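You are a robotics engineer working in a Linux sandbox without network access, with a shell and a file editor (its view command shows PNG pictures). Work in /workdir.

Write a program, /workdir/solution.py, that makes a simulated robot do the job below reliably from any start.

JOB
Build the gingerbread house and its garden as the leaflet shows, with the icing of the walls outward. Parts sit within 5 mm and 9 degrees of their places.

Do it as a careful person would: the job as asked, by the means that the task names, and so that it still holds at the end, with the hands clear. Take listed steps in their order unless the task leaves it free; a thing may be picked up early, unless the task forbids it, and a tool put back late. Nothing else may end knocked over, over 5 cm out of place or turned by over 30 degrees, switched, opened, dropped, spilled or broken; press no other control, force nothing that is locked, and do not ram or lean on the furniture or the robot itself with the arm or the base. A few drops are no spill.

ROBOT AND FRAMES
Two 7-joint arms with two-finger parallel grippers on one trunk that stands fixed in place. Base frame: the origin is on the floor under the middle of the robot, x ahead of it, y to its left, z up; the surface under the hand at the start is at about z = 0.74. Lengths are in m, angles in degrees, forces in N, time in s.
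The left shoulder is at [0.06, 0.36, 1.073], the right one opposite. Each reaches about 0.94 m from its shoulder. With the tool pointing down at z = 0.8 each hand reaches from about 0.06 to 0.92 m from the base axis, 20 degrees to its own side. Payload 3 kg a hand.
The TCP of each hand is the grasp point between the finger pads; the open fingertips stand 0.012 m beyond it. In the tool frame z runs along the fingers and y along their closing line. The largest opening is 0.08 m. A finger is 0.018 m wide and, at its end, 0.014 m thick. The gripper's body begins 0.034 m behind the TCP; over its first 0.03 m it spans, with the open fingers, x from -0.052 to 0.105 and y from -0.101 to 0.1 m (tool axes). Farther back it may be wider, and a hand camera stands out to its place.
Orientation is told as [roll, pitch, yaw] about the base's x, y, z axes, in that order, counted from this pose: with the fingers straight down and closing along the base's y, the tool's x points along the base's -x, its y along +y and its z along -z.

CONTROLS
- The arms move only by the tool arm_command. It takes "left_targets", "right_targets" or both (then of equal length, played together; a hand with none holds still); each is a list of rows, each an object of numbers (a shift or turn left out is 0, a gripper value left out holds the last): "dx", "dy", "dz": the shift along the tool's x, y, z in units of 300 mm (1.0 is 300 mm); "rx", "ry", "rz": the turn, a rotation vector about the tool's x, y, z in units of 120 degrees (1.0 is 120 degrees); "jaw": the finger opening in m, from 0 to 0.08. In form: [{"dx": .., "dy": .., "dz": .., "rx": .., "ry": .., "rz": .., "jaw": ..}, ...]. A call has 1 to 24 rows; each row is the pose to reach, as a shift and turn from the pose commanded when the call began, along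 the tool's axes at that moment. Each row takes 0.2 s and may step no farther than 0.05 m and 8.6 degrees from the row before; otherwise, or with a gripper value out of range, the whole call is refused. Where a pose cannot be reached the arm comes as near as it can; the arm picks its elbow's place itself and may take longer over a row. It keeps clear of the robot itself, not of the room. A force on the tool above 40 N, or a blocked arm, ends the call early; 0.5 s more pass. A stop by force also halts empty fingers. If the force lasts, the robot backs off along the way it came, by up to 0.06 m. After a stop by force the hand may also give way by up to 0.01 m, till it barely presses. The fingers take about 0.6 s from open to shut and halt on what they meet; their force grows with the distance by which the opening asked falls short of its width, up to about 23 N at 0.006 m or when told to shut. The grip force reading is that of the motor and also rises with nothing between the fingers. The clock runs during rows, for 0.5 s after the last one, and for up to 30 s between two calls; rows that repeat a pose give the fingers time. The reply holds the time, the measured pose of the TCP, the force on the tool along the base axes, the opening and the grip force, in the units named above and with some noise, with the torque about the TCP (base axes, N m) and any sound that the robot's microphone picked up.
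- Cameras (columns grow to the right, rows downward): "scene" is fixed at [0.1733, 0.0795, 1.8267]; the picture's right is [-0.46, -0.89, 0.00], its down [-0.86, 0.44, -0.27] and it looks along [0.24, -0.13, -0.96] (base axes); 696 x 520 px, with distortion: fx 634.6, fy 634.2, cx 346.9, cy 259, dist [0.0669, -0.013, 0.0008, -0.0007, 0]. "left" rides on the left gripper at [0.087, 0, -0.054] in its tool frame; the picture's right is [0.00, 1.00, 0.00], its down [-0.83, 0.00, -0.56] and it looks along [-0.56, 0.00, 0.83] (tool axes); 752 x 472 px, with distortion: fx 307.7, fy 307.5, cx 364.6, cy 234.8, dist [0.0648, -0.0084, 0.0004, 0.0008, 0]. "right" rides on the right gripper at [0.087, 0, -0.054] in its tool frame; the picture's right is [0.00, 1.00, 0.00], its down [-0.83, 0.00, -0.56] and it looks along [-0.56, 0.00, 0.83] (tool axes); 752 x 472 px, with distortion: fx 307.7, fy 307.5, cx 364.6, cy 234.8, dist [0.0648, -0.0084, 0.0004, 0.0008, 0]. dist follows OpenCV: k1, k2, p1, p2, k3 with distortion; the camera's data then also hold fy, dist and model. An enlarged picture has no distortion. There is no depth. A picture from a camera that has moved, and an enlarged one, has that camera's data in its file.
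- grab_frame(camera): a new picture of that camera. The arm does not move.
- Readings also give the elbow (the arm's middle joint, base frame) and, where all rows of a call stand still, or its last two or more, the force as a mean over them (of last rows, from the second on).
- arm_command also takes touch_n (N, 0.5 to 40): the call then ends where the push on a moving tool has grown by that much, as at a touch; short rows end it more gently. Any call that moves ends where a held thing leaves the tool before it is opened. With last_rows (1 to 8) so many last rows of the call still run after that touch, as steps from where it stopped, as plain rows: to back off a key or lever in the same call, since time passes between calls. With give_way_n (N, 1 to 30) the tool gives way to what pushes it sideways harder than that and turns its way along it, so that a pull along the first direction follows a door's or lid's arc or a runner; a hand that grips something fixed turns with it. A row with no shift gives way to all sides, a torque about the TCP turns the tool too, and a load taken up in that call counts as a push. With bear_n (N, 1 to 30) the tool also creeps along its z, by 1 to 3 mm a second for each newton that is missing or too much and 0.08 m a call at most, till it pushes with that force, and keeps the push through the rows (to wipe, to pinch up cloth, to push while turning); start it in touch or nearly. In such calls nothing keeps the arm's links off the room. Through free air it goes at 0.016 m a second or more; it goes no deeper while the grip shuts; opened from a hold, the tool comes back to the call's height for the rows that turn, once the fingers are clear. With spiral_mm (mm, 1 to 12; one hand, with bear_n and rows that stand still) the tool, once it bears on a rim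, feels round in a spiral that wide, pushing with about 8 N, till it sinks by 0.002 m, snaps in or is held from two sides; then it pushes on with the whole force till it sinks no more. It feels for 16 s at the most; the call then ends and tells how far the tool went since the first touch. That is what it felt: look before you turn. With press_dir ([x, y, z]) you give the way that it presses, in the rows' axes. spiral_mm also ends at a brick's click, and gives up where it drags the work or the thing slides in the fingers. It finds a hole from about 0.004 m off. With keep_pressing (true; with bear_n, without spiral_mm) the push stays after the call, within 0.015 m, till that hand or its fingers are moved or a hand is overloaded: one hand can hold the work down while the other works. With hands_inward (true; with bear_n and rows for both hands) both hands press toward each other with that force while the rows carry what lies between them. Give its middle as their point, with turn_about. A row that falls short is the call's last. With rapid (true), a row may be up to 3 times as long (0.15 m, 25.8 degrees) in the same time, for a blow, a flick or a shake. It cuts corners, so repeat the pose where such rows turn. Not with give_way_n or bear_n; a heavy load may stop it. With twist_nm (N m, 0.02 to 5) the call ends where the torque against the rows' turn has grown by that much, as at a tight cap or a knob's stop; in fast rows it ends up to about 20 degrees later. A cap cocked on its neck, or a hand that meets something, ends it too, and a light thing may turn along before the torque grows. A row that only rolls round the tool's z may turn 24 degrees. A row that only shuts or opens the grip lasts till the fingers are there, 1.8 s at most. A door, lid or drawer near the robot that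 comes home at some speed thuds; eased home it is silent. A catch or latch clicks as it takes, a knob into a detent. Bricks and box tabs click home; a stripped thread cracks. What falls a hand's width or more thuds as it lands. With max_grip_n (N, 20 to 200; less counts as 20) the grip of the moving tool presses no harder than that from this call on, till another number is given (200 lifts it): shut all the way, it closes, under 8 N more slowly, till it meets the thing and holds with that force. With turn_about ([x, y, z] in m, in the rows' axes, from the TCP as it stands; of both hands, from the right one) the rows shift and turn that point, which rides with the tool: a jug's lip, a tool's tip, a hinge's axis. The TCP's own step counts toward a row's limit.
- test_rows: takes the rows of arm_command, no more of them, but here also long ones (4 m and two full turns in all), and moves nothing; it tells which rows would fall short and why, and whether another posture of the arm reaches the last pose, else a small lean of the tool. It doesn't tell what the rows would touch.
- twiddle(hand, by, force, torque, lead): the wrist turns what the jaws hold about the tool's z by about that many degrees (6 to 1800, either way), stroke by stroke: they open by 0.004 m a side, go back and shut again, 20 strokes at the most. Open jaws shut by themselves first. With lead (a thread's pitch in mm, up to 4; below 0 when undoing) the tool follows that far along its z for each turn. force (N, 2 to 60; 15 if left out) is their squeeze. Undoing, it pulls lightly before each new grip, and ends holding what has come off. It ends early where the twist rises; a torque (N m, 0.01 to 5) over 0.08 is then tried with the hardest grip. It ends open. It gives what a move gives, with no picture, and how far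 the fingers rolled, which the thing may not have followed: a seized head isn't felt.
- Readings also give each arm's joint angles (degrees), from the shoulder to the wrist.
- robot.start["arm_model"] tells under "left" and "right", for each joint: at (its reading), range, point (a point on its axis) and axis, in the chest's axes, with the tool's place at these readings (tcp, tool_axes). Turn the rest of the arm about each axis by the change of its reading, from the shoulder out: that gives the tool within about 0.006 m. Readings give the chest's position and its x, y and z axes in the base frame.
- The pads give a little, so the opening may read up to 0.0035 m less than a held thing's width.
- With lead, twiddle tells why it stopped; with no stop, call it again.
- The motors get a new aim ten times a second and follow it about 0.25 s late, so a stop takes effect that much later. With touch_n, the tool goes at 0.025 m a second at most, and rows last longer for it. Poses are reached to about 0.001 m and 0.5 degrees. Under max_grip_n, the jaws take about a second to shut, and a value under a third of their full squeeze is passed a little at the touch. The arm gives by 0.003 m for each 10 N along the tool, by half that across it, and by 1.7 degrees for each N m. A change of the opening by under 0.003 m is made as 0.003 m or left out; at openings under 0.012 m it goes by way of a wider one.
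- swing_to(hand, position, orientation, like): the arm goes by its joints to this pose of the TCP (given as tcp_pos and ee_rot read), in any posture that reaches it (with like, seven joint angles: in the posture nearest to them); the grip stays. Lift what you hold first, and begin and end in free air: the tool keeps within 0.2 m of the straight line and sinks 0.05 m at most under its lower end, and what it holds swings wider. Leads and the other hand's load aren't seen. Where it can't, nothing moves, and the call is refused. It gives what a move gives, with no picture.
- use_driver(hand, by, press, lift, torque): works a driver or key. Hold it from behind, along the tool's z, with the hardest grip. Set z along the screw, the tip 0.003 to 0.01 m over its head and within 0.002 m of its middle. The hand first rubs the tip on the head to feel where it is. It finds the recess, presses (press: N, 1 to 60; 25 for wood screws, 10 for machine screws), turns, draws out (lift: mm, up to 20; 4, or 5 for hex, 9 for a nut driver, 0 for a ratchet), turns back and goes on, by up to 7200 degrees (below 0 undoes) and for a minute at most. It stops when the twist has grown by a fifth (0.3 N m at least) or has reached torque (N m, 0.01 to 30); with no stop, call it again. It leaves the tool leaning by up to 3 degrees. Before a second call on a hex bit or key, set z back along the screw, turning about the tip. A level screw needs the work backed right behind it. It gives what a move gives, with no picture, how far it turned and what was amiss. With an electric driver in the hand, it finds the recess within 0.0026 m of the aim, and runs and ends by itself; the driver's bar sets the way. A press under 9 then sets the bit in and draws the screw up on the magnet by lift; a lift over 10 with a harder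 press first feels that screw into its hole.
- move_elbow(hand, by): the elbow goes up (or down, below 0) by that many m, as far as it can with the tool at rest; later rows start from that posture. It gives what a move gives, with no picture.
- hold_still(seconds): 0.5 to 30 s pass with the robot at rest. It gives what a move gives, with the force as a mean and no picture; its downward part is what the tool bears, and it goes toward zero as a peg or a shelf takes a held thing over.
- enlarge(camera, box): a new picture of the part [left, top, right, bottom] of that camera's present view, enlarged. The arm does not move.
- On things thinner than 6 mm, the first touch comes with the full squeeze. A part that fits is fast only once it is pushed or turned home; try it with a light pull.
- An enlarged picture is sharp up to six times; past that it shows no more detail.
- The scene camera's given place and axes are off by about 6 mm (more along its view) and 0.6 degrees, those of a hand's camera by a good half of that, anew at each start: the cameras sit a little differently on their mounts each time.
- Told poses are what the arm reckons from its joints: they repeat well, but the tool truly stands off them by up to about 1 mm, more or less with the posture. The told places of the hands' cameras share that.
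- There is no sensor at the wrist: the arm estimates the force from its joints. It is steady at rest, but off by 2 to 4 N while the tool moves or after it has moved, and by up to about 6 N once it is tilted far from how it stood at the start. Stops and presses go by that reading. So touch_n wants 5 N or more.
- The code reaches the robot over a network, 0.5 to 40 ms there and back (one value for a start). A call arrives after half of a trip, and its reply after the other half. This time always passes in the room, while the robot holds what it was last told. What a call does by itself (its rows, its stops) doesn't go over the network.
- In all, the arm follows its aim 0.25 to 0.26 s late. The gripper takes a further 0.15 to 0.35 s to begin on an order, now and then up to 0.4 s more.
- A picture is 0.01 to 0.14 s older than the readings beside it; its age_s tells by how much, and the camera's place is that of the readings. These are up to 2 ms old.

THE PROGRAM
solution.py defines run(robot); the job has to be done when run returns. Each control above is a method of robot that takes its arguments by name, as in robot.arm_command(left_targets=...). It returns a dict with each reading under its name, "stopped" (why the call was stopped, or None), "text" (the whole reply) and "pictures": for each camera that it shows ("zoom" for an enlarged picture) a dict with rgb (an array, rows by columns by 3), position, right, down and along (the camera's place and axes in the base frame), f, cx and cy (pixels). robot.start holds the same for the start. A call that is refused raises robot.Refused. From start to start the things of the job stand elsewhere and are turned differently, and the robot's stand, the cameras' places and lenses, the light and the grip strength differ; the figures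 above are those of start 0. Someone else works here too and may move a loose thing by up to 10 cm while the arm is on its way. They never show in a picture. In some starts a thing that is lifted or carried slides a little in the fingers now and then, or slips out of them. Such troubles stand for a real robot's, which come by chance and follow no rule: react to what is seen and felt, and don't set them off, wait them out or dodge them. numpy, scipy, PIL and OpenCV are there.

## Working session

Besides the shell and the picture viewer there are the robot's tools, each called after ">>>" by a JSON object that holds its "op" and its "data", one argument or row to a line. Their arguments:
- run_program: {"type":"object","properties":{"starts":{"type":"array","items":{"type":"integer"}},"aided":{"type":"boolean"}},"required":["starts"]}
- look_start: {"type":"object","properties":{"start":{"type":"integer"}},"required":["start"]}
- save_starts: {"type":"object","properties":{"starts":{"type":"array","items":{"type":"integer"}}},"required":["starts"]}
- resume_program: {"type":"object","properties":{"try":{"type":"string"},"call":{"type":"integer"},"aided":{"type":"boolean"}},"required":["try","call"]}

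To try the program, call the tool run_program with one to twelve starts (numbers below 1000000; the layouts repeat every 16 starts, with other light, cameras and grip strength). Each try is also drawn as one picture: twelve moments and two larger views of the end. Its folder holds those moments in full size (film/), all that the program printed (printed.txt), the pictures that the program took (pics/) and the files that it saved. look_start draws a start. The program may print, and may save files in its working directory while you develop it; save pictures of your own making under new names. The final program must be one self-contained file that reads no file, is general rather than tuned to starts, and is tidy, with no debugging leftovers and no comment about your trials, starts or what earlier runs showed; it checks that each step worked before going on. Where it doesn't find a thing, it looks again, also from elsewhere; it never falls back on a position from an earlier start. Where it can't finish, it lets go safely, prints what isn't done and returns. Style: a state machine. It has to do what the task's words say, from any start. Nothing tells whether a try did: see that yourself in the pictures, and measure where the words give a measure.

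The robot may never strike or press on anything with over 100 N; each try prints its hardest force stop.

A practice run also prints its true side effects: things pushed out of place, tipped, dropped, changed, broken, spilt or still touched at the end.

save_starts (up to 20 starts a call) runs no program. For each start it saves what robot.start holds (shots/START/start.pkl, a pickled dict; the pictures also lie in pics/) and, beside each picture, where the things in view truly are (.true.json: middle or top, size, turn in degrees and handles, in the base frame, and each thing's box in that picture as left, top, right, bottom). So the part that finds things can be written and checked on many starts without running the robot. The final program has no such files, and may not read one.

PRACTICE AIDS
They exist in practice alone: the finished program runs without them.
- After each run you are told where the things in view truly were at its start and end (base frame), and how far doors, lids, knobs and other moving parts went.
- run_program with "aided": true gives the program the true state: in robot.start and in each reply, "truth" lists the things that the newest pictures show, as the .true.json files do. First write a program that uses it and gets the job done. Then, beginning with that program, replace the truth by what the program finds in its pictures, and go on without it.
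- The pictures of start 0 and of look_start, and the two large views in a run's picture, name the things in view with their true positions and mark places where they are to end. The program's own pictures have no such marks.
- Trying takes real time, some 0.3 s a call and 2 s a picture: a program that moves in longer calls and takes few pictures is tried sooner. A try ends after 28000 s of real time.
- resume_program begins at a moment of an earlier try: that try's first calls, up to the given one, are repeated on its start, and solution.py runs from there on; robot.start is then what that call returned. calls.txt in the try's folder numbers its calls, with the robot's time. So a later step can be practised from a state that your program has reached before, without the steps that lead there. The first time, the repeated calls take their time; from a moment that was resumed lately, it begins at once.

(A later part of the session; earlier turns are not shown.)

```bash
cd /workdir; cat dev/src/40_parts.py; cat dev/src/50_arm.py
```

```text
# ---------------------------------------------------------------------------------------- parts

Hold = namedtuple("Hold", "tool width cost")
Kind = namedtuple("Kind", "name shape holds spins depth drops rests layings", defaults=(None,))
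Step = namedtuple("Step", "kind goal entry_turn aside", defaults=(0, 0))


def distance_to(bodies, points):
    """How far the points stay from the bodies, at the least; below zero where they reach into them."""
    return min((moved(inverse(body.pose), points) @ planes[:, :3].T + planes[:, 3]).max(1).min()
               for body in bodies for planes in body.shape.planes)


def sunk_share(bodies, points):
    """The share of the points that lie well inside the bodies."""
    return np.any([(moved(inverse(body.pose), points) @ planes[:, :3].T + planes[:, 3]).max(1) < -2
                   for body in bodies for planes in body.shape.planes], 0).mean()


def hand_bodies(tool, opening):
    return [Body(PALM, tool)] + [Body(FINGER, tool @ side @ frame((0, opening / 2, 0))) for side in (np.eye(4), HALF_TURN)]


def holds(shape, width, places, tilts=(0,), plane=np.eye(4), contact=None):
    """Poses of the tool in the part's frame, closing along the y of the plane.

    Places are (x, z, cost) in that plane.  With a line of contact, a hold costs more the less of it the pads cover.
    """
    found = []
    for (x, z, cost), tilt, side in itertools.product(places, tilts, (np.eye(4), HALF_TURN)):
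        tool = plane @ frame((x, 0, z), ry=tilt) @ DOWN @ side
        covered = 12.0
        if contact is not None:
            line = moved(inverse(tool) @ plane, np.linspace(*contact, 21))
            covered = ((np.abs(line[:, 0]) < 8.5) & (np.abs(line[:, 2] - 2.5) < 9)).mean() * norm(line[0] - line[-1])
        palm, *fingers = hand_bodies(tool, width + 5)
        if covered > 3.5 and distance_to([palm], shape.skin) > 5 and distance_to(fingers, shape.skin) > 1:
            found.append(Hold(tool, width, cost + 2.5 * ramp(covered, 10, 3)))
    return found


def both_ways(shape, width, places, tilts, plane, contact=None):
    """Like holds, and the same mirrored in x."""
    return [hold for sign in (1, -1) for hold in holds(
        shape, width, [(sign * x, z, cost) for x, z, cost in places], [sign * tilt for tilt in tilts], plane, contact)]


@cache
def chance_holds(shape):
    """Holds between opposite faces, drawn at random, for a part that lies so that none of its own holds will do."""
    random, count, found = np.random.default_rng(0), 24000 // len(shape.spins), []
    faces = np.vstack([hull.points[hull.simplices] for hull in shape.hulls])
    areas = norm(np.cross(faces[:, 1] - faces[:, 0], faces[:, 2] - faces[:, 0]))
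    index = random.choice(len(faces), count, p=areas / areas.sum())
    points = np.einsum("sc,sck->sk", random.dirichlet((1, 1, 1), count), faces[index])
    normals = np.vstack([hull.equations[:, :3] for hull in shape.hulls])[index]
    enter, leave = np.swapaxes([crossing(planes, points, normals) for planes in shape.planes], 0, 1)
    near, far = np.where(enter < leave, enter, 0).min(0), np.where(enter < leave, leave, 0).max(0)
    for middle, closing, width in zip(points + normals * (near + far)[:, None] / 2, normals, far - near):
        tool, across = np.eye(4), unit(np.cross(closing, random.normal(size=3)))
        tool[:3, :3], on_pad = np.c_[across, closing, np.cross(across, closing)], random.uniform((-6, 0, -2), (6, 0, 9.5))
        tool[:3, 3] = middle - tool[:3, :3] @ on_pad
        x, y, z = moved(inverse(tool), shape.skin).T
        if 7 < width < 72 and z.min() > -29 and not (np.abs(y[(np.abs(x) < 10) & (z < 15)]) > width / 2 + 1.2).any():
            lever = norm(np.cross(shape.core.mean(0) - middle, closing))
            found.append(Hold(tool, width, 1 + lever / 20 + 2 * ramp(on_pad[2], 6.5, 9.5) + ramp(abs(on_pad[0]), 3, 6)))
    return found


def resting(shape, pose):
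    """The pose, raised or lowered so that the shape touches the ground."""
    return raised(pose, -moved(pose, shape.corners)[:, 2].min())


def gumdrop_kind(name, shape):
    """A gumdrop that is laid down aslant falls on its foot, or else on its side."""
    axis = ((0, 0, 1), (0, 0, 16))
    grips = (holds(shape, 17.5, [(x, z, x / 8) for x in (0, 4) for z in (15, 18, 21)], (0,), contact=axis)
             + holds(shape, 17.5, [(x, z, x / 20) for x in (0, 4, 7) for z in (15, 18, 21)], (20, 30, 36, 42, 48), contact=axis)
             + holds(shape, 17.5, [(7.5, z, 0.3) for z in (9, 12, 15)], (42, 48, 55, 62, 70, 90, 135), contact=axis)
             + holds(shape, 17.5, [(9.5, 14, 0.8)], (55, 62, 70), contact=axis)
             + holds(shape, 17.5, [(0, 2, 0.5), (4, 2, 1)], (135, 155, 180), contact=axis)
             + holds(shape, 20, [(x, 6, 1) for x in (0, 4)], plane=frame((0, 0, 10), rx=90)))
    return Kind(name, shape, grips, shape.spins, 6, ((0.8, 0), (2, 0.3), (3.5, 1.5)),
                *([resting(shape, frame(ry=tilt)) for tilt in tilts] for tilts in ((0, 91.8, 180), (0, 24, 91.8, 130))))


ONE_WAY = np.eye(4)[None]
ACROSS = frame(rz=90)
SLOT_DROPS = ((1.5, 0), (5, 0.3), (8, 0.8))
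RETURN_DROPS = ((0.8, 0), (4, 1), (8, 2))
LOOSE_DROPS = RETURN_DROPS + ((14, 4), (22, 6))
LYING_PLATE = (frame((0, 0, 4), rx=90), frame((0, 0, 4), rx=-90))


def plate_kind(name, shape, heights, foot, tilts=(0,), spins=ONE_WAY, depth=14, drops=SLOT_DROPS):
    """A plate is held by its faces at one of the heights; if it has fallen over, by its foot's width and height."""
    grips = holds(shape, 8, [(0, z, 0.4 * rank) for rank, z in enumerate(heights)], tilts)
    grips += both_ways(shape, foot[0], [(9.5, foot[1], 0), (11, foot[1], 1.5)], (90,), ACROSS)
    return Kind(name, shape, grips, spins, depth, drops, LYING_PLATE)


FRONT_GABLE = plate_kind("front gable", GABLE, (70, 76), (60, -11.5), (0, 15, -15))
BACK_GABLE = FRONT_GABLE._replace(name="back gable")
SIDE_WALL = plate_kind("side wall", WALL, (44, 48, 52), (48, -11.5))
TREE_FOOT = plate_kind("lower tree half", LOWER_TREE, (38, 42, 48), (28, -11.5), (0, 15, -15), LOWER_TREE.spins)
TREE_TOP = plate_kind("upper tree half", UPPER_TREE, (62, 65, 68, 71, 74), (62, 1), (0, 15, -15), UPPER_TREE.spins, 33,
                      ((5, 0), (9, 0.2), (13, 0.4), (17, 0.8), (21, 1.5)))
FENCE_PANEL = plate_kind("fence", FENCE, (18, 22, 26, 29, 32), (44, -11.5), (0, 15, -15, 30, -30, 45, -45))
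ROOF_PANEL = Kind("roof panel", ROOF,
                  holds(ROOF, 20, [(0, 22, 0)]) + holds(ROOF, 20, [(0, 22, 1)], plane=ACROSS)
                  + holds(ROOF, 20, [(0, 24, 1.2)], (18, -18, 35, -35)),
                  ROOF.spins, 0, ((2.0, 0),), (frame(),), [resting(ROOF, frame(rx=tilt)) for tilt in (0, 25, 50, 70)])
SUGAR_STICK = Kind("sugar stick", STICK,
                   holds(STICK, 14, [(x, z, cost + abs(z) / 25) for x, cost in ((6, 0), (7.5, 0.6), (9, 2))
                                     for z in (0, -20, 20, -40, 40)], (90,))
                   + holds(STICK, 14, [(9.5, z, 1.5 + abs(z) / 25) for z in (0, -20, 20, -40, 40)], (62, 118)),
                   STICK.spins, 0, ((2.5, 0), (4.5, 0.4), (6.5, 1.5)), (frame((0, 0, 7), ry=90),))
CANDY_CANE = Kind("candy cane", CANE,
                  holds(CANE, 9.8, [(4, 48, 0), (8, 54, 0.1), (12, 55, 0.3), (17, 54, 0.5), (12, 60, 0.9)], (0, 15, -15, 30, -30))
                  + both_ways(CANE, 33.8, [(0, 47, 0.5)], (10, 20, 30), frame((12, 0, 0), rz=90))
                  + both_ways(CANE, 33.8, [(8.5, 44, 2), (11.5, 45, 3)], (45, 90), frame((12, 0, 0), rz=90))
                  + both_ways(CANE, 9.8, [(8.7, z, 2.5) for z in (-6, 10, 24)], (90,), ACROSS),
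                  ONE_WAY, 14, SLOT_DROPS, (frame((0, 0, 4.9), rx=90), frame((0, 0, 4.9), rx=-90)))
LOLLY = Kind("lollipop", LOLLIPOP,
             holds(LOLLIPOP, 10, [(0, 3, 0), (4, 4, 0.3), (-4, 4, 0.3)], (0, 20, -20, 35, -35, 50, -50, 65, -65, 80, -80))
             + both_ways(LOLLIPOP, 29.3, [(0, 0, 0), (9, 0, 0), (11.7, 1, 0), (11.7, 2.5, 0)], (40, 50, 60, 90), ACROSS,
                         ((-5, 0, 0), (5, 0, 0)))
             + [hold for turn, aside in ((25, 0), (45, 1), (60, 5)) for sign in (1, -1)
                for hold in both_ways(LOLLIPOP, 29.3, [(9, aside, 0.5 + aside / 4)], (90,), frame(ry=sign * turn) @ ACROSS)],
             LOLLIPOP.spins, 14, ((0, 0), (4, 1), (8, 2)), (frame((0, 0, 5), rx=90), frame((0, 0, 15), ry=77.2)))
RED_DROP = gumdrop_kind("red gumdrop", RED_GUMDROP)
GREEN_DROP = gumdrop_kind("green gumdrop", GREEN_GUMDROP)

# The steps of the leaflet, in the base's frame: x to the right as seen from the garden, y to the back.
# The icing of a plate is on its -y face.  A side wall comes down askew, since it only just fits between the gables.
# A roof panel is let go a little nearer to the ridge, from where it slides against the lips of the gables.
STEPS = [Step(FRONT_GABLE, frame((0, -16, 0))), Step(BACK_GABLE, frame((0, 76, 0), rz=180)),
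         Step(SIDE_WALL, frame((42, 30, 0), rz=90), 28), Step(SIDE_WALL, frame((-42, 30, 0), rz=-90), 28),
         Step(ROOF_PANEL, frame((-30.7, 30, 75.1), ry=-35), aside=2.2),
         Step(ROOF_PANEL, frame((30.7, 30, 75.1), ry=35), aside=-2.2),
         Step(SUGAR_STICK, frame((0, 30, 102), rx=90)),
         Step(TREE_FOOT, frame((108, 44, 0))), Step(TREE_FOOT, frame((-108, 44, 0))),
         Step(TREE_TOP, frame((108, 44, 0), rz=90)), Step(TREE_TOP, frame((-108, 44, 0), rz=90)),
         Step(LOLLY, frame((-116, -38, 44.3))),
         Step(CANDY_CANE, frame((-62, -52, 0), rz=180)), Step(CANDY_CANE, frame((62, -52, 0))),
         Step(RED_DROP, frame((-21, -52, -6))), Step(GREEN_DROP, frame((21, -52, -6))),
         Step(GREEN_DROP, frame((-21, -90, -6))), Step(RED_DROP, frame((21, -90, -6))),
         Step(FENCE_PANEL, frame((98, -90, 0))), Step(FENCE_PANEL, frame((-98, -90, 0)))]
PEGGED = (CANDY_CANE, LOLLY)
HOUSE = (0, 30, 0)

# Where the kit keeps its parts, in the frames of the rack and of the board.  Parts with no place lie loose.
RACK_PARTS = [(FRONT_GABLE, frame((42, 55, 0))), (BACK_GABLE, frame((-42, 110, 0))),
              (TREE_TOP, frame((70, 110, -14))), (TREE_TOP, frame((-70, 55, -14)))]
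RACK_PARTS += [(kind, frame((x, y, 0))) for kind, y in ((SIDE_WALL, 0), (TREE_FOOT, -55), (FENCE_PANEL, -110))
               for x in (53, -53)]
BOARD_PARTS = [(CANDY_CANE, frame((-80, -65.5, 0), ry=3)), (CANDY_CANE, frame((56, -65.5, 0), ry=3)),
               (ROOF_PANEL, None), (ROOF_PANEL, None), (SUGAR_STICK, None), (LOLLY, frame((0, -65.5, 44.8))),
               (RED_DROP, None), (RED_DROP, None), (GREEN_DROP, None), (GREEN_DROP, None)]


class Part(Body):
    """A part of the kit: where it is believed to be, the slab that it stands in and the step that it has done.

    While it is lost, its trace is where something of its colour was last seen.
    """

    def __init__(self, kind, slab, pose):
        super().__init__(kind.shape, pose)
        self.kind, self.slab, self.step, self.trace, self.detours = kind, slab, None, None, 0

    @property
    def marks(self):
        return moved(self.pose, self.shape.core)

    @property
    def foot(self):
        """The end of the part that goes into a hole; else its middle."""
        return moved(self.pose, (0, 0, self.shape.corners[:, 2].min())) if self.kind.depth else self.centre

    @property
    def mouth(self):
        """The part's axes, at the height of the top of the slab that it stands in."""
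        return shifted(self.pose, self.pose[:3, 2] * (self.slab.pose[2, 3] - self.pose[2, 3]))

    @property
    def pegged(self):
        return any(self.kind is kind for kind in PEGGED)

    def tipped(self, share):
        """The part's pose on the ground at the origin, when it has fallen by a share of the way to its nearest rest."""
        ups = (np.array(self.kind.rests)[:, None] @ self.kind.spins)[..., 2, :3].reshape(-1, 3) @ self.pose[:3, :3].T
        turn = Rotation.align_vectors([UP], [UP + share * (ups[np.argmax(ups[:, 2])] - UP)])[0].as_rotvec(degrees=True)
        return resting(self.kind.shape, twist(np.r_[0, 0, 0, turn]) @ shifted(self.pose, -self.marks.mean(0)))

    def layings(self):
        """The poses in which the part may be laid down: those of its kind, then ones from which it falls to rest."""
        return [*(self.kind.layings or self.kind.rests), *map(self.tipped, (0.65, 0.35, 0))]


def slid(kind, pose, views, scene):
    """The pose; of the sugar stick, one slid along its length if that fits several views clearly better."""
    if kind is not SUGAR_STICK or len(views) < 2:
        return pose
    fits = {shift: fit(Body(STICK, pose @ frame((0, 0, shift))), views, scene, (2, 2, 3, 2, 2, 1), (5, 3, 1.5))
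            for shift in range(-56, 57, 8)}
    best = max(fits.values(), key=lambda found: found.quality)
    return best.pose if best.quality > max(fits[0].quality + 0.06, 0.4) else pose


def swivelled(pose, views, scene):
    """The lollipop's pose, turned about its head to where the views show the streak of its stick."""
    poses = pose @ twist(np.outer(range(0, 360, 2), (0, 0, 0, 0, 1, 0)))
    scores = sum(view.streaks(moved(poses, np.outer(range(-18, -56, -2), UP)), scene) for view in views)
    return poses[np.argmax(ndimage.gaussian_filter1d(scores, 1.5, mode="wrap"))]


def refine(kind, pose, views, scene, floor, again=True):
    """The best fit of a loose part near a pose; where the part could rest flat on the ground, that is preferred."""
    shape, free = kind.shape, fit(Body(kind.shape, pose), views, scene)
    turn, sink, doubt = (181, 15, 0.2) if shape.radius < 20 else (25, 7, 0.05)
    centre, rests, scores = moved(free.pose, shape.centre), [], [(free.quality - doubt, free)]
    options = [frame(rz=yaw) @ rest for rest in kind.rests for yaw in range(0, 360, 5)]
    for rest in sorted(options, key=lambda option: difference(shape, option, free.pose)[1]):
        if difference(shape, rest, free.pose)[1] < turn and all(difference(shape, rest, old)[1] > 40 for old in rests):
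            rests.append(rest)
    for rest, level in itertools.product(rests, np.unique(floor(centre + box((-4, 4), (-4, 4), (0,))))):
        middle = moved(rest, shape.centre)
        if abs(level + middle[2] - centre[2]) < sink:
            rest = shifted(rest, np.r_[centre[:2] - middle[:2], level])
            found = fit(Body(shape, rest), views, scene, (5, 5, 0.6, 0.3, 0.3, 25), (5, 3.5, 2, 1.5),
                        frame(moved(rest, shape.centre)))
            scores.append((found.quality - 0.1 * (rest[2, 2] < -0.9), found))
    best = max(scores, key=lambda pair: pair[0])[1]
    if again and difference(shape, best.pose, free.pose)[0] > 2.5:
        return refine(kind, best.pose, views, scene, floor, False)
    return best


# ----------------------------------------------------------------------------------------- arms

class Setback(Exception):
    """A step did not go as planned."""


class Chain:
    """The joints of an arm: where they put the tool, and which of their angles put it at a pose."""

    EASE = np.array([0, 10, 0, 110, 0, 65, -45.0])
    GIVE = np.array([100, 80, 80, 80, 110, 90, 170.0])
    SEEDS = np.array([(q3 / -2, 15, q3, 110, q5, 65, q7) for q3, q5 in ((0, 0), (50, -70), (-50, 70), (30, 70), (-30, -70))
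                      for q7 in (-160, -45, 70)])

    def __init__(self, model, chest, side):
        self.side, self.zero = side, np.array(model["at"])
        self.low, self.high = np.array(model["range"]).T
        self.axes = unit(np.array(model["axis"])) @ chest[:3, :3].T
        self.points = moved(chest, 1000 * np.array(model["point"]))
        self.tool = chest @ told_pose(model["tcp"], model["tool_axes"])
        self.crosses = np.cross(np.eye(3), self.axes[:, None])

    def forward(self, joints):
        """The tool's poses, and the points and axes of the joints, for rows of joint angles."""
        turns = np.radians(joints - self.zero)[..., None, None]
        turns = np.eye(3) + np.sin(turns) * self.crosses + (1 - np.cos(turns)) * (self.crosses @ self.crosses)
        pose, points, axes = np.tile(np.eye(4), (len(joints), 1, 1)), [], []
        for k in range(7):
            points.append(pose[:, :3, :3] @ self.points[k] + pose[:, :3, 3])
            axes.append(pose[:, :3, :3] @ self.axes[k])
            pose[:, :3, :3] = pose[:, :3, :3] @ turns[:, k]
            pose[:, :3, 3] = points[k] - pose[:, :3, :3] @ self.points[k]
        return pose @ self.tool, np.stack(points, 1), np.stack(axes, 1)

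    def strain(self, joints):
        """How awkward each posture is."""
        room = np.minimum(joints - self.low, self.high - joints)
        return (((joints - self.EASE) / self.GIVE) ** 2 + 3 * ramp(room, 28, 0) ** 2).sum(-1)

    def solve(self, goal, joints, relax):
        """Steers rows of joint angles to the pose, easing their strain if told to; also tells which got there."""
        for left in range(30 if relax else 10, -1, -1):
            pose, points, axes = self.forward(joints)
            slopes = np.concatenate([np.cross(axes, pose[:, None, :3, 3] - points) / 300, axes], 2)
            miss = np.c_[(goal[:3, 3] - pose[:, :3, 3]) / 300,
                         Rotation.from_matrix(goal[:3, :3] @ pose[:, :3, :3].transpose(0, 2, 1)).as_rotvec()]
            square = slopes.transpose(0, 2, 1) @ slopes
            drift = np.zeros_like(joints)
            if relax and left > 4:
                nudge = np.eye(7) * 0.5
                drift = np.clip(6 * (self.strain(joints[:, None] - nudge) - self.strain(joints[:, None] + nudge)), -0.2, 0.2)
            step = np.linalg.solve(square + 0.002 * np.eye(6), miss[..., None] - slopes.transpose(0, 2, 1) @ drift[..., None])
            step = np.degrees((slopes @ step)[..., 0] + drift)
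            joints = np.clip(joints + step / np.maximum(np.abs(step).max(1, keepdims=True) / 25, 1), self.low + 3, self.high - 3)
        return joints, (norm(miss) < 0.004) & (np.linalg.eigvalsh(square)[:, 0] > 0.07 ** 2)

    def follow(self, joints, goal):
        """The posture that an arm would come to on a straight way to the goal, or None."""
        joints, reached = self.solve(goal, joints[None], False)
        return joints[0] if reached[0] else None

    def spheres(self, joints):
        """Balls that hold the arm from the elbow to the flange, as centres for each posture, and radii.

        The forearm bulges out to one side of the wrist.
        """
        pose, points, axes = self.forward(joints)
        elbow, wrist, bulge = points[:, 3], points[:, 4], -self.side * axes[:, 5]
        centres = [elbow + share * (wrist - elbow) for share in (0, 0.25, 0.5, 0.75, 1)]
        centres += [wrist + out * bulge - back * axes[:, 4] for out, back in ((80, 0), (78, 65), (62, 125))]
        centres = np.concatenate([np.stack(centres, 1), moved(pose, [(0, 0, -255), (0, 0, -215), (0, 0, -150)])], 1)
        return centres, np.array([110, 95, 80, 75, 72, 58, 50, 48, 50, 62, 60.0])


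def told_pose(position, axes):
    pose = frame(1000 * np.array(position))
    pose[:3, :3] = Rotation.from_matrix(np.array(axes).T).as_matrix()
    return pose


class Rig:
    """The robot, its latest readings and its two arms."""

    def __init__(self, robot):
        self.robot, self.readings = robot, robot.start
        self.arms = [Arm(self, "left"), Arm(self, "right")]

    def call(self, control, **arguments):
        try:
            reply = getattr(self.robot, control)(**arguments)
        except self.robot.Refused as refusal:
            raise Setback(f"{control} was refused: {refusal}") from refusal
        if "left_tcp_pos" in reply:
            self.readings = reply
        return reply


class Arm:
    """One arm with its gripper and its camera.

    Its load is the part that it holds, at the pose held in the tool's frame.  Its mishaps are the poses
    of the tool at which something has gone wrong in the present step.
    """

    def __init__(self, rig, name):
        self.rig, self.name, self.side = rig, name, 1 if name == "left" else -1
        start = rig.readings
        self.chain = Chain(start["arm_model"][name], told_pose(start["chest position"], start["chest axes"]), self.side)
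        self.picture = start["pictures"][name]
        self.shift, self.gain = np.zeros(3), np.ones(3)
        self.load, self.held, self.pinched, self.mishaps = None, None, 0.0, []
        self.mount = inverse(self.tool) @ told_pose(self.picture["position"],
                                                    [self.picture[axis] for axis in ("right", "down", "along")])

    def reading(self, name):
        return np.array(self.rig.readings[f"{self.name}_{name}"], float)

    @property
    def tool(self):
        return frame(1000 * self.reading("tcp_pos") + self.shift, *self.reading("ee_rot")) @ DOWN

    @property
    def joints(self):
        return self.reading("joint angles")

    @property
    def opening(self):
        return 1000 * float(self.reading("grip_width"))

    @property
    def squeeze(self):
        return float(self.reading("gripper_force"))

    @property
    def other(self):
        return self.rig.arms[self.side > 0]

    def command(self, rows, **options):
        return self.rig.call("arm_command", **{f"{self.name}_targets": rows}, **options)["stopped"]

    def grip(self, opening):
        """Sets the opening.  The force limit is lifted near the shut end, where it would make the jaws hunt."""
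        self.command([{"jaw": float(np.clip(opening, 0, 80)) / 1000}] * 3, max_grip_n=20 if opening > 10 else 200)

    def pinch(self, width):
        """Closes on a thing of this width just firmly enough to carry it, since the parts are soft or brittle."""
        self.grip(width - (3.7 if width > 12 else 2.45))
        if self.squeeze < (6.5 if 12 > width and self.opening > width - 0.8 else 3.5):
            self.grip(width - 6.7)
        self.pinched = self.opening

    def gripping(self):
        """Whether something is still between the fingers.  A grip that has gone slack is tightened first."""
        if self.squeeze < 2.5 and self.opening > self.pinched - 2.5:
            self.grip(self.opening - 5)
        return self.squeeze > 1.5 and self.opening > self.pinched - 2.5

    def stands_at(self, goal):
        miss = offset(self.tool, goal)
        return norm(miss[:3]) < 5 and norm(miss[3:]) < 3

    def rows(self, goal, pace, lead=None):
        """The rows of a straight move to the goal; with a lead, the first row goes to that pose."""
        first, last = np.zeros(6) if lead is None else offset(self.tool, lead), offset(self.tool, goal)
        count = int(np.ceil(max(norm((last - first)[:3]) / pace, norm((last - first)[3:]) / 6, 1)))
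        steps = np.linspace(first, last, count + 1)[lead is None:] / (300, 300, 300, 120, 120, 120)
        return [dict(zip(("dx", "dy", "dz", "rx", "ry", "rz"), step.tolist())) for step in steps]

    def glide(self, goal, pace=20.0, touch=None, lead=None):
        """Moves straight to the goal, by pace in each row.  Returns whether nothing stopped it."""
        for _ in range(8):
            rows = self.rows(goal, pace, lead)
            if self.command(rows[:24], **({"touch_n": touch} if touch else {})):
                return False
            if len(rows) <= 24:
                break
            lead = None
        return True

    def reach(self, goal, pace=20.0, touch=None):
        """Like glide, where the way should be free.  Returns whether the arm could go all the way."""
        if not self.glide(goal, pace, touch):
            raise Setback(f"the {self.name} hand was held up")
        return self.stands_at(goal)

    def move(self, goal, pace=20.0, touch=None):
        """Like reach, where the goal should be within reach."""
        if not self.reach(goal, pace, touch):
            raise Setback(f"the {self.name} hand fell short")

    def swing(self, joints):
        """Swings to a posture.  Returns whether the robot knew a way there."""
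        goal = self.chain.forward(joints[None])[0][0]
        turn = Rotation.from_matrix((goal @ DOWN)[:3, :3]).as_euler("xyz", degrees=True)
        try:
            reply = self.rig.call("swing_to", hand=self.name, position=((goal[:3, 3] - self.shift) / 1000).tolist(),
                                  orientation=turn.tolist(), like=joints.tolist())
        except Setback:
            return False
        if reply["stopped"]:
            raise Setback(f"the {self.name} arm was stopped: {reply['stopped']}")
        return True

    def camera(self, tool):
        """The camera as it would stand with the tool at a pose."""
        return Camera(self.picture, tool @ self.mount,
                      hand_bodies(tool, self.opening) + hand_bodies(self.other.tool, self.other.opening))

    def look(self, point=None, radius=None):
        """Takes a picture; with a point, an enlarged one that shows the given radius round it."""
        self.rig.call("hold_still", seconds=0.5)
        camera, picture = self.camera(self.tool), None
        if point is not None:
            half = max(radius * camera.focus[0] / norm(point - camera.origin), camera.size[1] / 8)
            half = half * camera.size / camera.size[1]
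            if half[1] < camera.size[1] / 2.6:
                middle = np.clip(camera.project(point)[0], half, camera.size - half)
                window = np.r_[middle - half, middle + half].astype(int).tolist()
                picture = self.rig.call("enlarge", camera=self.name, box=window)["pictures"]["zoom"]
        picture = picture or self.rig.call("grab_frame", camera=self.name)["pictures"][self.name]
        return View(picture, camera.pose, camera.hands, self.gain)
```

```bash
cd /workdir; ls start0 start0/pics; cat start0/pics/000_scene.json | head -c 1500; echo; ls shots | head; ls shots/0 shots/0/pics 2>/dev/null; cat dev/lol.py; cat dev/mk.py; cat dev/ed.py
```

```text
start0:
pics

start0/pics:
000_left.json
000_left.png
000_right.json
000_right.png
000_scene.json
000_scene.png
{"position": [0.1733, 0.0795, 1.8267], "right": [-0.4568, -0.8896, 0.0], "down": [-0.8556, 0.4393, -0.2739], "along": [0.2436, -0.1251, -0.9618], "f": 634.6, "cx": 346.9, "cy": 259.0, "fy": 634.2, "dist": [0.0669, -0.013, 0.0008, -0.0007, 0], "model": "radial", "age_s": 0.048}
0
1
10
11
12
13
14
15
2
3
shots/0:
pics
start.pkl

shots/0/pics:
000_left.json
000_left.png
000_left.true.json
000_right.json
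000_right.png
000_right.true.json
000_scene.json
000_scene.png
000_scene.true.json
"""lollipop states at VERIFY/INSPECT in base frame: head offset (x,y), foot offset, tilt"""
from show import *
import sys
for run in sys.argv[1:]:
  for d in sorted(glob.glob(f'/workdir/runs/{run}*')):
    try: R=pickle.load(open(d+'/rec.pkl','rb'))
    except Exception: continue
    out=[]; L=[r for r in R['rec'] if r['name']=='LOLLIPOP' and r['who']=='judge' and r['state'] in('verify','inspect')]
    for a,b in zip(L[::2],L[1::2]):
        r=b if b['q']>a['q']+.05 else a
        base=[p for n,p in r['scene'] if n=='BASE'][0]; P=inverse(base)@r['pose']; h=P[:2,3]-(-116,-38)
        out.append(f"{r['state'][0]}{len(r['views'])}({h[0]:.1f},{h[1]:.1f}){angle(P[:3,2],UP):.0f}°y{heading(P[:3,0])%180:.0f}")
    print(d.split('start')[-1],*out)
"""mk.py RUN_startS body.py -> x_state.py : test program with the end state of that run embedded; body defines test(job, robot)"""
import sys,pickle,glob,numpy as np
d=glob.glob(f'/workdir/runs/*{sys.argv[1]}')[-1]; R=pickle.load(open(d+'/rec.pkl','rb'))
L=lambda a: None if a is None else np.asarray(a).round(6).tolist()
S=dict(parts=[(n,L(p),b) for n,p,b in R['parts']],slabs=[L(p) for n,p in R['slabs']],leaflets=[L(p) for n,p in R['leaflets']],arms=[[L(x) for x in a] for a in R['arms']],
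  start={k:v for k,v in R['start'].items() if k in('arm_model','chest position','chest axes')},
  pics={h:{k:(np.asarray(v).tolist() if k!='rgb' else None) for k,v in R['start']['pictures'][h].items()} for h in('left','right')},shape=list(R['start']['pictures']['left']['rgb'].shape))
open('x_state.py','w').write('_S='+repr(S)+'''
def restore(robot):
    import types
    start=dict(robot.start); start.update(_S['start']); start['pictures']={h:dict(p,rgb=np.zeros(_S['shape'],np.uint8)) for h,p in _S['pics'].items()}
    class R:
        def __getattr__(self,k): return start if k=='start' else getattr(robot,k)
    j=Job(R()); w=j.world; j.surveyed=True; _JOB[0]=j
    for a,(m,s,g) in zip(w.arms,_S['arms']): a.mount,a.shift,a.gain=map(np.array,(m,s,g))
    for b,p in zip(w.slabs,_S['slabs']): b.pose=np.array(p)
    w.table=w.base.pose[2,3]-BASE_HEIGHT; w.leaflets=[Body(LEAFLET,np.array(p)) for p in _S['leaflets']]
    for (kind,_),(n,p,b) in zip(RACK_PARTS+BOARD_PARTS,_S['parts']):
        q=Part(kind,w.base,np.array(p)); w.parts.append(q)
        q.step=min((s for s in STEPS if s.kind is kind),key=lambda s:norm((w.base.pose@s.goal-q.pose)[:3,3]))
    return j
def run(robot): test(restore(robot),robot)
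'''+open(sys.argv[2]).read())
import glob
def path(f): return f if f.startswith('/') else glob.glob('/workdir/dev/src/'+f+'*')[0]
def sub(f,a,b):
    f=path(f); s=open(f).read(); assert s.count(a)==1,(f,s.count(a),a[:80]); open(f,'w').write(s.replace(a,b))
def between(f,a,z,b):
    """replace from the start of a up to the start of z (or the end if z is None)"""
    f=path(f); s=open(f).read(); assert s.count(a)==1,(f,s.count(a),a); i=s.index(a); j=len(s) if z is None else s.index(z,i+1); open(f,'w').write(s[:i]+b+s[j:])
```

View /workdir/start0/pics/000_scene.png

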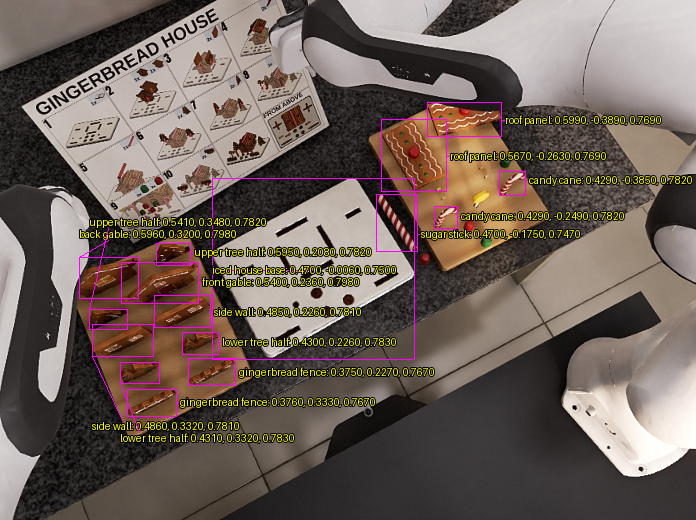

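```bash
cd /workdir/dev; python lol.py 047 045 044 043 2>&1 | cut -c1-200; grep -n -i "lolli" -A8 src/20_shapes.py | head -60; grep -n "BASE" -B1 -A12 src/20_shapes.py | sed -n 1,60p
```

```text
108 v2(0.2,-3.1)4°y0 i4(-3.5,-4.5)7°y0
110 v2(0.4,-5.8)7°y179 v3(0.5,-5.8)8°y0 v2(-6.3,2.0)8°y180 v3(-6.1,2.0)8°y180 v2(1.6,-0.1)2°y0 i4(2.3,0.6)3°y180
118 v2(0.2,-3.6)5°y180 i4(3.8,-4.8)8°y179
120 v2(5.3,3.9)8°y180 v3(5.3,3.8)8°y0 v2(-0.0,3.2)4°y1 i4(2.6,5.1)6°y0
121 v2(-0.1,3.0)4°y180 i4(-1.1,5.8)6°y1
122 v2(2.4,-5.0)7°y1 v3(2.6,-4.9)8°y1 v2(0.1,0.2)0°y1 i4(0.6,0.0)1°y0
123 v2(0.5,3.4)4°y1 i4(1.2,4.6)6°y179
124
125 v2(0.4,-3.9)5°y0 i4(0.2,-5.8)7°y180
126 v2(-0.5,-3.4)4°y179 i4(2.6,-6.3)7°y169 i2(2.5,-6.3)7°y168 v2(-6.1,4.1)9°y179 v3(-6.1,4.1)9°y0 v2(0.1,-1.0)1°y179 i4(2.6,-0.7)3°y178
127 v2(0.0,-6.3)8°y180 v3(0.1,-6.5)6°y178 v2(2.0,0.5)2°y180 i4(5.9,2.1)7°y0
128 v2(2.7,-5.1)7°y1 v3(3.0,-5.0)7°y0 v2(2.3,-0.4)3°y179 i4(5.0,5.1)10°y178 i2(5.9,4.4)9°y1 v2(3.8,-2.9)6°y180 i4(3.8,-2.6)5°y178
108 v2(-3.8,-4.6)8°y180
109 v2(3.3,-4.7)7°y180 v3(3.4,-4.5)9°y1 v2(2.1,-0.6)2°y179 i4(7.4,-1.1)9°y174 i2(6.7,-0.9)8°y176
110
111 v2(-0.4,-3.6)4°y0 i4(0.5,-4.0)4°y180
112 v2(-2.6,-0.0)3°y0 i4(-2.9,0.1)3°y0
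113
114 v2(2.7,-4.9)7°y179 v3(3.0,-4.8)9°y1 v2(1.0,0.0)1°y180 i4(0.7,-0.1)1°y179
115 v2(-0.5,-3.5)4°y179 i4(0.0,-5.9)7°y179
116 v2(-5.8,-1.9)7°y0 v3(-6.0,-1.9)8°y180 v2(2.0,-0.1)2°y179 i4(3.0,-0.2)3°y179
117 v2(0.1,-3.7)3°y180 i4(-0.1,-4.3)4°y179
118 v2(2.1,-5.4)7°y180 v3(2.1,-5.4)6°y180 v2(-5.7,2.6)7°y1 v3(-5.2,2.5)6°y179 v2(2.0,1.0)3°y1 i4(6.9,1.9)8°y2
119 v2(3.4,-4.6)7°y180 v3(3.4,-4.5)9°y1 v2(0.0,-0.1)0°y179 i4(0.7,-0.0)1°y179
44 v2(-2.7,-0.4)3°y1 i4(-7.6,-3.6)9°y0 i2(-7.2,-2.0)9°y14 v2(-0.0,0.0)0°y180 v3(-0.0,0.0)0°y180
45 v2(-2.3,-0.3)3°y180
47 v2(-6.6,-1.9)8°y178 v3(-6.4,-1.9)8°y179 v2(-6.3,2.8)8°y178 v3(-5.9,2.9)8°y180 v2(-6.1,-2.0)8°y178 v3(-5.7,-2.0)7°y179 v2(0.4,0.1)1°y179
49 v2(0.0,-3.4)4°y179
50 v2(-7.3,-4.0)10°y175 v3(-6.5,-3.5)9°y179 v2(10.2,-0.5)13°y178 v3(12.6,-0.3)16°y0
51 v2(-2.6,-1.0)3°y1 i4(-4.4,-3.9)7°y4 i4(-5.0,-3.8)7°y4
52 v2(-0.0,-2.5)1°y179 i4(5.2,-5.7)9°y177 i2(6.3,-6.7)10°y178 v2(-5.5,-3.9)8°y178 v3(-5.5,-4.2)7°y176 v2(4.3,-5.7)9°y0 v3(4.4,-5.6)9°y178 v2(-2.8,0.3)3°y1
54 v2(0.8,-3.9)5°y180 i4(1.3,-4.8)6°y180
59 v2(-9.4,-3.2)13°y167 v3(-8.5,-3.1)11°y169 v2(3.8,-0.3)5°y3 i4(9.0,-0.7)11°y173 i2(14.8,-5.4)21°y154
32 v2(-2.5,-0.1)3°y0 i4(-6.0,-2.1)7°y2
33 v2(-0.0,-7.6)9°y180 v3(0.2,-7.6)10°y0 v2(4.5,5.1)8°y180 v3(4.9,5.0)9°y179 v2(-0.0,-7.6)9°y1 v3(-0.0,-7.6)8°y179 v2(-4.8,4.9)8°y1 v3(-4.8,4.7)8°y179
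34 v2(0.1,-4.4)5°y180 i4(0.5,-5.3)6°y180
35
36 v2(-0.7,0.2)1°y0
37
38 v2(-0.1,-3.9)5°y180 i4(0.4,-6.3)8°y0
39 v2(-0.2,-2.8)2°y180
40
41
42
43 v2(0.2,3.1)4°y179
166:LOLLIPOP = Shape([(moved(frame(rx=90), turned([(13, -5), (15, -3), (15, 3), (13, 5)], 28)), YELLOW),
167-                  (turned([(1.2, -58), (2.2, -56.8), (2.2, -14)], 10), WHITE)], spins=2)
168-GUMDROP_PROFILE = [(8.5, 0), (9, 1), (8.6, 14), (7.8, 17.5), (6.2, 20)]
169-RED_GUMDROP = Shape([(turned(GUMDROP_PROFILE), RED)], spins=24)
170-GREEN_GUMDROP = Shape([(turned(GUMDROP_PROFILE), GREEN)], spins=24)
171-
172-WALL_FACE = box(np.arange(-34, 35, 1.5), (-4.1,), np.arange(6, 55, 1.5))
173-
174-BASE_HOLES = ([slot(0, y, 30.5, 4.25) for y in (-16, 76)] + [bore(-116, -38, 2.8)]
173-
174:BASE_HOLES = ([slot(0, y, 30.5, 4.25) for y in (-16, 76)] + [bore(-116, -38, 2.8)]
175-              + [hole for side in (-1, 1) for hole in (
176-                  slot(42 * side, 30, 4.25, 24.5), slot(108 * side, 44, 14.5, 4.25), slot(98 * side, -90, 22.5, 4.25),
177-                  bore(21 * side, -52, 9.7), bore(21 * side, -90, 9.7), bore(62 * side, -52, 5.1))])
178:BASE_HEIGHT, TRAY_HEIGHT = 20.0, 18.0
179:BASE = Shape([(slab(146.8, 106.8, 15, -BASE_HEIGHT), WHITE), (slab(150, 110, 15, -BASE_HEIGHT, -15), WHITE)],
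180:             BASE_HOLES, spacing=8, rim_above=-0.1)
181-RACK = Shape([(slab(110, 145, 8, -TRAY_HEIGHT), WOOD)], spacing=6)
182-BOARD = Shape([(slab(110, 145, 8, -TRAY_HEIGHT), WOOD)]
183-              + [(box((x - 4, x + 4), (y - 2.5, y + 2.5), (0, 8)), 0) for x in (-45, 45) for y in (-27.5, -8.5)],
184-              spacing=6)
185-LEAFLET = Shape([([(x, y, z) for x in (-230, 230) for y, z in ((0, 0), (120, 275), (150, 275), (260, 0))], WHITE)],
186-                spacing=50)
187-NEIGHBOURS = Shape([(box((-700, -160), (-250, 400), (-TRAY_HEIGHT, 60)), 0)], spacing=200)
188-
189-FINGER = Shape([(box((-9, 9), (0, 14.5), (-7, 12)), DARK),
190-                (np.vstack([box((-9, 9), (2, 15), (-7,)), box((-10.5, 10.5), (2, 26), (-25, -34))]), WHITE)])
191-PALM = Shape([(np.vstack([box((-19, 19), (-101, 101), (-34,)), box((-31, 31), (-101, 101), (-100, -110))]), WHITE),
192-              (box((-52, -20), (-16, 16), (-46, -82)), DARK),
```

```bash
cd /workdir/dev; cat debug.py; cat src/10_geometry.py | sed -n 1,92p; grep -n "def difference" -A14 src/*.py; grep -n "def fit_either" -A12 src/30_vision.py; cat x_lolly.py | head -40
```

```text
# ---- development only
import pickle, time, traceback, sys, warnings
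warnings.filterwarnings('ignore',message='Gimbal')
_LOG=open('log.txt','w',buffering=1); _REC=[]; _VIEWS={}; _N=[0]; _JOB=[None]; _TRUTH=[[]]; _STATE=['']
_NAMES={id(v):k for k,v in list(globals().items()) if isinstance(v,Shape)}
np.set_printoptions(precision=1,suppress=True,linewidth=200)
def _py(T): return np.r_[T[:3,3],Rotation.from_matrix(T[:3,:3]).as_euler('xyz',degrees=True)]
def _log(*a): print(*a,file=_LOG)
def _idx(j): return -1 if j is None or j.step is None else [s is j.step for s in STEPS].index(True)
def _pack(bs): return [(_NAMES[id(b.shape)],b.pose.copy()) for b in bs]
_sq=Shape.squashed; _KEEP=[]
def _squashed(self,axis,ratio):
    n=_sq(self,axis,ratio); _NAMES[id(n)]=_NAMES[id(self)]; _KEEP.append(n); n.sq=(axis.copy(),ratio); return n
Shape.squashed=_squashed
_call=Rig.call
def _rcall(self,control,**kw):
    _N[0]+=1
    try: r=_call(self,control,**kw)
    except Setback as e:
        _N[0]-=1; _log('   REFUSED',_N[0],str(e)[:100],{k:np.round(v,3).tolist() if k!='hand' else v for k,v in kw.items() if 'targets' not in k},[a.joints.tolist() for a in self.arms]); raise
    if r.get('truth'): _TRUTH[0]=r['truth']
    if r.get('stopped'): _log('   STOP',_N[0],control,r['stopped'][:200].replace('stopped in row','row'),[np.round(r[h+'_wrist_force'],1) for h in('left','right')])
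    snd=[l for l in r.get('text','').split('\n') if 'sound' in l.lower() or 'heard' in l.lower()]
    if snd: _log('   SOUND',_N[0],snd)
    return r
Rig.call=_rcall
_look=Arm.look
def _alook(self,*a,**k):
    v=_look(self,*a,**k); v.n=_N[0]; v.arm=self; v.truth=_TRUTH[0]; return v
Arm.look=_alook
_fit=fit
def fit(body,views,scene,*a,**k):
    f=_fit(body,views,scene,*a,**k); who=sys._getframe(1).f_code.co_name
    if who=='refine': _RF.append(f); return f
    if who=='fit_either': who=sys._getframe(2).f_code.co_name
    if who=='<genexpr>': who='rival'
    if who!='fits' and not (who=='rival' and f.quality<.5): _note(who,body,views,scene,f)
    return f
def _note(who,body,views,scene,f):
    nm=_NAMES[id(body.shape)]; c=moved(f.pose,body.shape.centre)
    _REC.append(dict(who=who,step=_idx(_JOB[0]),state=_STATE[0],name=nm,sq=getattr(body.shape,'sq',None),start=body.pose.copy(),pose=f.pose,q=f.quality,scene=_pack(scene),
        views=[dict(n=v.n,pose=v.pose.copy(),focus=v.focus,middle=v.middle,lens=v.lens,hands=_pack(v.hands),gain=v.arm.gain) for v in views]))
    P=moved(f.pose,body.shape.corners); mid=(P.min(0)+P.max(0))/2
    tr=[(np.array(t['centre'])*1000-mid,t.get('tilt')) for t in views[-1].truth if 'centre' in t and norm(np.array(t['centre'])*1000-mid)<9 and who!='anchor'][:1]
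    _log(f'   #{len(_REC)-1} {who} {nm} v{[v.n for v in views]} q={f.quality:.2f}/{f.last:.2f} s{f.support:.0f} d={offset(body.pose,f.pose)}',*(['T',*tr[0]] if tr else []))
_refine=refine; _RF=[]
def refine(kind,pose,views,scene,floor,again=True):
    _RF.clear(); f=_refine(kind,pose,views,scene,floor,again); _note('refine',Body(kind.shape,pose),views,scene,f)
    _log('      at',_py(f.pose),'rivals',[(round(float(g.quality),2),round(float(angle(g.pose[:3,2],f.pose[:3,2])))) for g in sorted(_RF,key=lambda g:-g.quality) if angle(g.pose[:3,2],f.pose[:3,2])>30][:2]); return f
_pry=World.pry
def _wpry(self,part):
    _log('   NOTE pry',part.kind.name,part.trace.round()); _pry(self,part); _log('   pried',part.pose is not None)
World.pry=_wpry
_face=World.face
def _wface(self,part,views):
    p=part.pose; _face(self,part,views)
    if part.pose is not p: _log('   NOTE FLIPPED',part.kind.name)
World.face=_wface
def _wrap(name):
    m=getattr(Job,name)
    def w(self):
        _JOB[0]=self; _STATE[0]=name; t=time.process_time(); n=_N[0]
        if name!='next': _log(f'{_idx(self)} {name.upper()} call {n} clock {self.world.rig.readings["clock"]:.0f}')
        try: r=m(self)
        except Setback as e:
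            _log('   SETBACK',e); raise
        finally:
            if time.process_time()-t>3: _log(f'   cpu {time.process_time()-t:.1f}')
        if name=='plan' and r is State.PICK:
            p=self.route; _log(f'   {self.part.kind.name} {p.arm.name} cost {p.cost:.1f} w {p.hold.width} hold {_py(p.hold.tool@DOWN)} gap {p.pick.gap} tool {_py(p.pick.tool@DOWN)}')
            if not any(p.hold is h for h in self.part.kind.holds) or p.pick.way[:2].any() or p.relay: _log(f'   NOTE {"chance "*(not any(p.hold is h for h in self.part.kind.holds))}{"lean "*bool(p.pick.way[:2].any())}{"relay"*bool(p.relay)}')
            if not p.target.step: _log(f'   NOTE detour({self.part.kind.name}{" in hole" if p.target.slab else ""})')
        if name=='pick' and r in(State.CARRY,State.HAND_OVER): _log(f'   opening {self.arm.opening:.1f} squeeze {self.arm.squeeze:.0f} width {self.route.hold.width}')
        if name=='carry': _log(f'   cost {self.stance.cost:.1f} gap {self.stance.gap} drop {self.stance.drop} height {self.height} tool {_py(self.stance.tool@DOWN)}')
        if name=='verify': _log('   placed',np.round(difference(self.part.shape,self.part.pose,self.world.base.pose@self.step.goal),1),'short',round(self.short,1))
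        if name=='measure': _log('   held',offset(inverse(self.route.hold.tool),self.arm.held))
        if name=='next' and _idx(self)>=_STOP: return State.PARK
        if r is State.PARK and name!='inspect' and self.step is not None and _SKIP and not (self.arm and self.arm.load):
            _log('   NOTE SKIPPED'); _SKIPS.append(1); self.candidates()[0].step=self.step; self.inspections=9
            for k in {0:(4,5,6),1:(4,5,6),4:(5,6),5:(6,)}.get(_idx(self),()):
                if any(s is STEPS[k] for s in self.steps_left()): [p for p in self.world.unbuilt() if p.kind is STEPS[k].kind][0].step=STEPS[k]
            if len(_SKIPS)<4: return State.NEXT
        return r
    setattr(Job,name,w)
_STOP=99; _SKIP=True; _SKIPS=[]; Job.PATIENCE=9
for _s in State:
    if _s is not State.DONE: _wrap(_s.name.lower())
_print=print
def print(*a,**k):
    if k: _print(*a,**k)
    elif 'longer' in str(a[0]): _log('   NOTE',*a)
def run(robot):
    try: Job(robot).run()
    except Exception:
        _log(traceback.format_exc()); _print(traceback.format_exc()[-600:])
    finally:
        j=_JOB[0]; _log('END calls',_N[0],'cpu',round(time.process_time()))
        pickle.dump(dict(rec=_REC,parts=[(p.kind.name,p.pose,p.step is not None) for p in j.world.parts],slabs=_pack([s for s in j.world.slabs if s.pose is not None]),leaflets=_pack(j.world.leaflets),
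            arms=[(a.mount,a.shift,a.gain) for a in j.world.arms],start=dict(robot.start),homes=[p.slab is not None for p in j.world.parts]),open('rec.pkl','wb'))

_drag=Strategy.drag
def _sdrag(self,part,*without):
    d=_drag(self,part,*without)
    if d and sys._getframe(1).f_code.co_name=='drag': _log(f'   NOTE {"drag" if d.push[2] else "push"}({part.kind.name} {d.shift[:2].round()} cost {d.stance.cost:.1f} way {d.stance.way[:2]} tool {_py(d.stance.tool@DOWN)})')
    return d
Strategy.drag=_sdrag
"""Builds the gingerbread house and its garden.

The job is a state machine (class Job): survey the table, then for each part of the leaflet
find it, plan a grip, pick it, carry it, seat it and verify it.  Things are found by fitting
their shapes to the pictures of the hand cameras, which are calibrated on the holes of the base.

Lengths are in mm and angles in degrees; a pose is a 4x4 matrix in the robot's base frame.
"""
import itertools
from collections import namedtuple
from enum import Enum
from functools import cache, cached_property

import cv2
import numpy as np
from scipy import ndimage
from scipy.optimize import least_squares
from scipy.spatial import ConvexHull
from scipy.spatial.transform import Rotation


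# ------------------------------------------------------------------------------------- geometry

def frame(place=(0, 0, 0), rx=0.0, ry=0.0, rz=0.0):
    """The pose at a place, turned about x, y and z in that order."""
    pose = np.eye(4)
    pose[:3, :3] = Rotation.from_euler("xyz", [rx, ry, rz], degrees=True).as_matrix()
    pose[:3, 3] = place
    return pose


def twist(vector):
    """The pose (or poses) of a shift and a rotation vector."""
    vector = np.asarray(vector, float)
    pose = np.zeros(vector.shape[:-1] + (4, 4))
    pose[..., :3, :3] = Rotation.from_rotvec(vector[..., 3:], degrees=True).as_matrix()
    pose[..., :3, 3] = vector[..., :3]
    pose[..., 3, 3] = 1
    return pose


def offset(origin, pose):
    """The shift and the rotation vector that lead from origin to pose, in the axes of origin."""
    step = inverse(origin) @ pose
    return np.r_[step[:3, 3], Rotation.from_matrix(step[:3, :3]).as_rotvec(degrees=True)]


def inverse(pose):
    return np.linalg.inv(pose)


def moved(pose, points):
    """The points, given in the frame of a pose (or of several), in the frame outside it."""
    points = np.asarray(points, float)
    if pose.ndim == 2:
        return points @ pose[:3, :3].T + pose[:3, 3]
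    return points @ pose[:, :3, :3].transpose(0, 2, 1) + pose[:, None, :3, 3]


def shifted(pose, shift):
    pose = pose.copy()
    pose[..., :3, 3] += shift
    return pose


def raised(pose, height):
    return shifted(pose, (0, 0, height))


def norm(vectors):
    return np.linalg.norm(vectors, axis=-1)


def unit(vectors):
    return vectors / (norm(vectors)[..., None] + 1e-12)


def angle(a, b):
    return np.degrees(np.arccos(np.clip((unit(np.asarray(a, float)) * unit(np.asarray(b, float))).sum(-1), -1, 1)))


def heading(vector):
    return np.degrees(np.arctan2(vector[1], vector[0]))


def ramp(value, zero, one):
    return np.clip((value - zero) / (one - zero), 0, 1)


UP = np.array([0.0, 0.0, 1.0])
DOWN = frame(ry=180)
HALF_TURN = frame(rz=180)
src/20_shapes.py:89:def difference(shape, pose, other):
src/20_shapes.py-90-    """How far the shape's middle is shifted between two poses, and the least angle by which it is turned."""
src/20_shapes.py-91-    shift = norm(moved(pose, shape.centre) - moved(other, shape.centre))
src/20_shapes.py-92-    if len(shape.spins) > 2:
src/20_shapes.py-93-        turn = angle(pose[:3, 2], other[:3, 2])
src/20_shapes.py-94-        return shift, min(turn, 180 - turn) if shape is STICK else turn
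src/20_shapes.py-95-    return shift, min(norm(offset(pose @ spin, other)[3:]) for spin in shape.spins)
src/20_shapes.py-96-
src/20_shapes.py-97-
src/20_shapes.py-98-def along(a, b, spacing):
src/20_shapes.py-99-    count = max(1, int(round(norm(b - a) / spacing)))
src/20_shapes.py-100-    return a + (np.arange(count)[:, None] + 0.5) / count * (b - a)
src/20_shapes.py-101-
src/20_shapes.py-102-
src/20_shapes.py-103-def thinned(points, spacing):
265:def fit_either(body, views, scene, tight, loose, margin, axes=None):
266-    """The fit within the tight spread, unless one within the loose spread is better by the margin."""
267-    near = fit(body, views, scene, tight, (2.5, 1.5), axes)
268-    far = fit(body, views, scene, loose, (8, 5, 3, 2, 1.5), axes)
269-    return far if far.quality > near.quality + margin else near
270-
271-
272-def plan_view(views, colour, xs, ys, z):
273-    """What the views show of a colour on a level, as an array over (y, x) from -1 to 1; 0 where none sees it."""
274-    points = np.stack(np.broadcast_arrays(xs[None, :], ys[:, None], z), -1)
275-    values = np.array([view.sample(view.map(colour), points)[0] for view in views])
276-    return np.float32(values.sum(0) / np.maximum((values != 0).sum(0), 1))
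277-
STEPS[:]=[STEPS[11]]
_K=[0]; _OUT=[]; Job.PATIENCE=40
World.in_place=lambda self,pose,step,strict: False
Strategy.endangered=lambda self,step: None
_rel=Job.release
def _release(self):
    self.mode=(0,2.5,-2.5)[_K[0]%3]
    if self.route.target.step and self.mode:
        self.arm.glide(shifted(self.arm.tool,self.mode*unit(np.cross(self.arm.tool[:3,1],UP))),1)
    return _rel(self)
Job.release=_release
def _verify(self):
    w,p=self.world,self.part; views=self.looks_at_place(); p.pose=self.seat_pose; f=w.judge(p,views); _K[0]+=1
    d=unit(np.cross(self.arm.tool[:3,1],UP))
    _OUT.append(f'{self.mode}:{angle(f.pose[:3,2],UP):.1f}({np.degrees(f.pose[:3,2]@d):.1f},s{self.short:.1f})')
    self.condemn(p,f); self.arm.mishaps=[]
    if _K[0]>=12: _print(*_OUT); return State.PARK
    return State.CHOOSE
Job.verify=_verify
```

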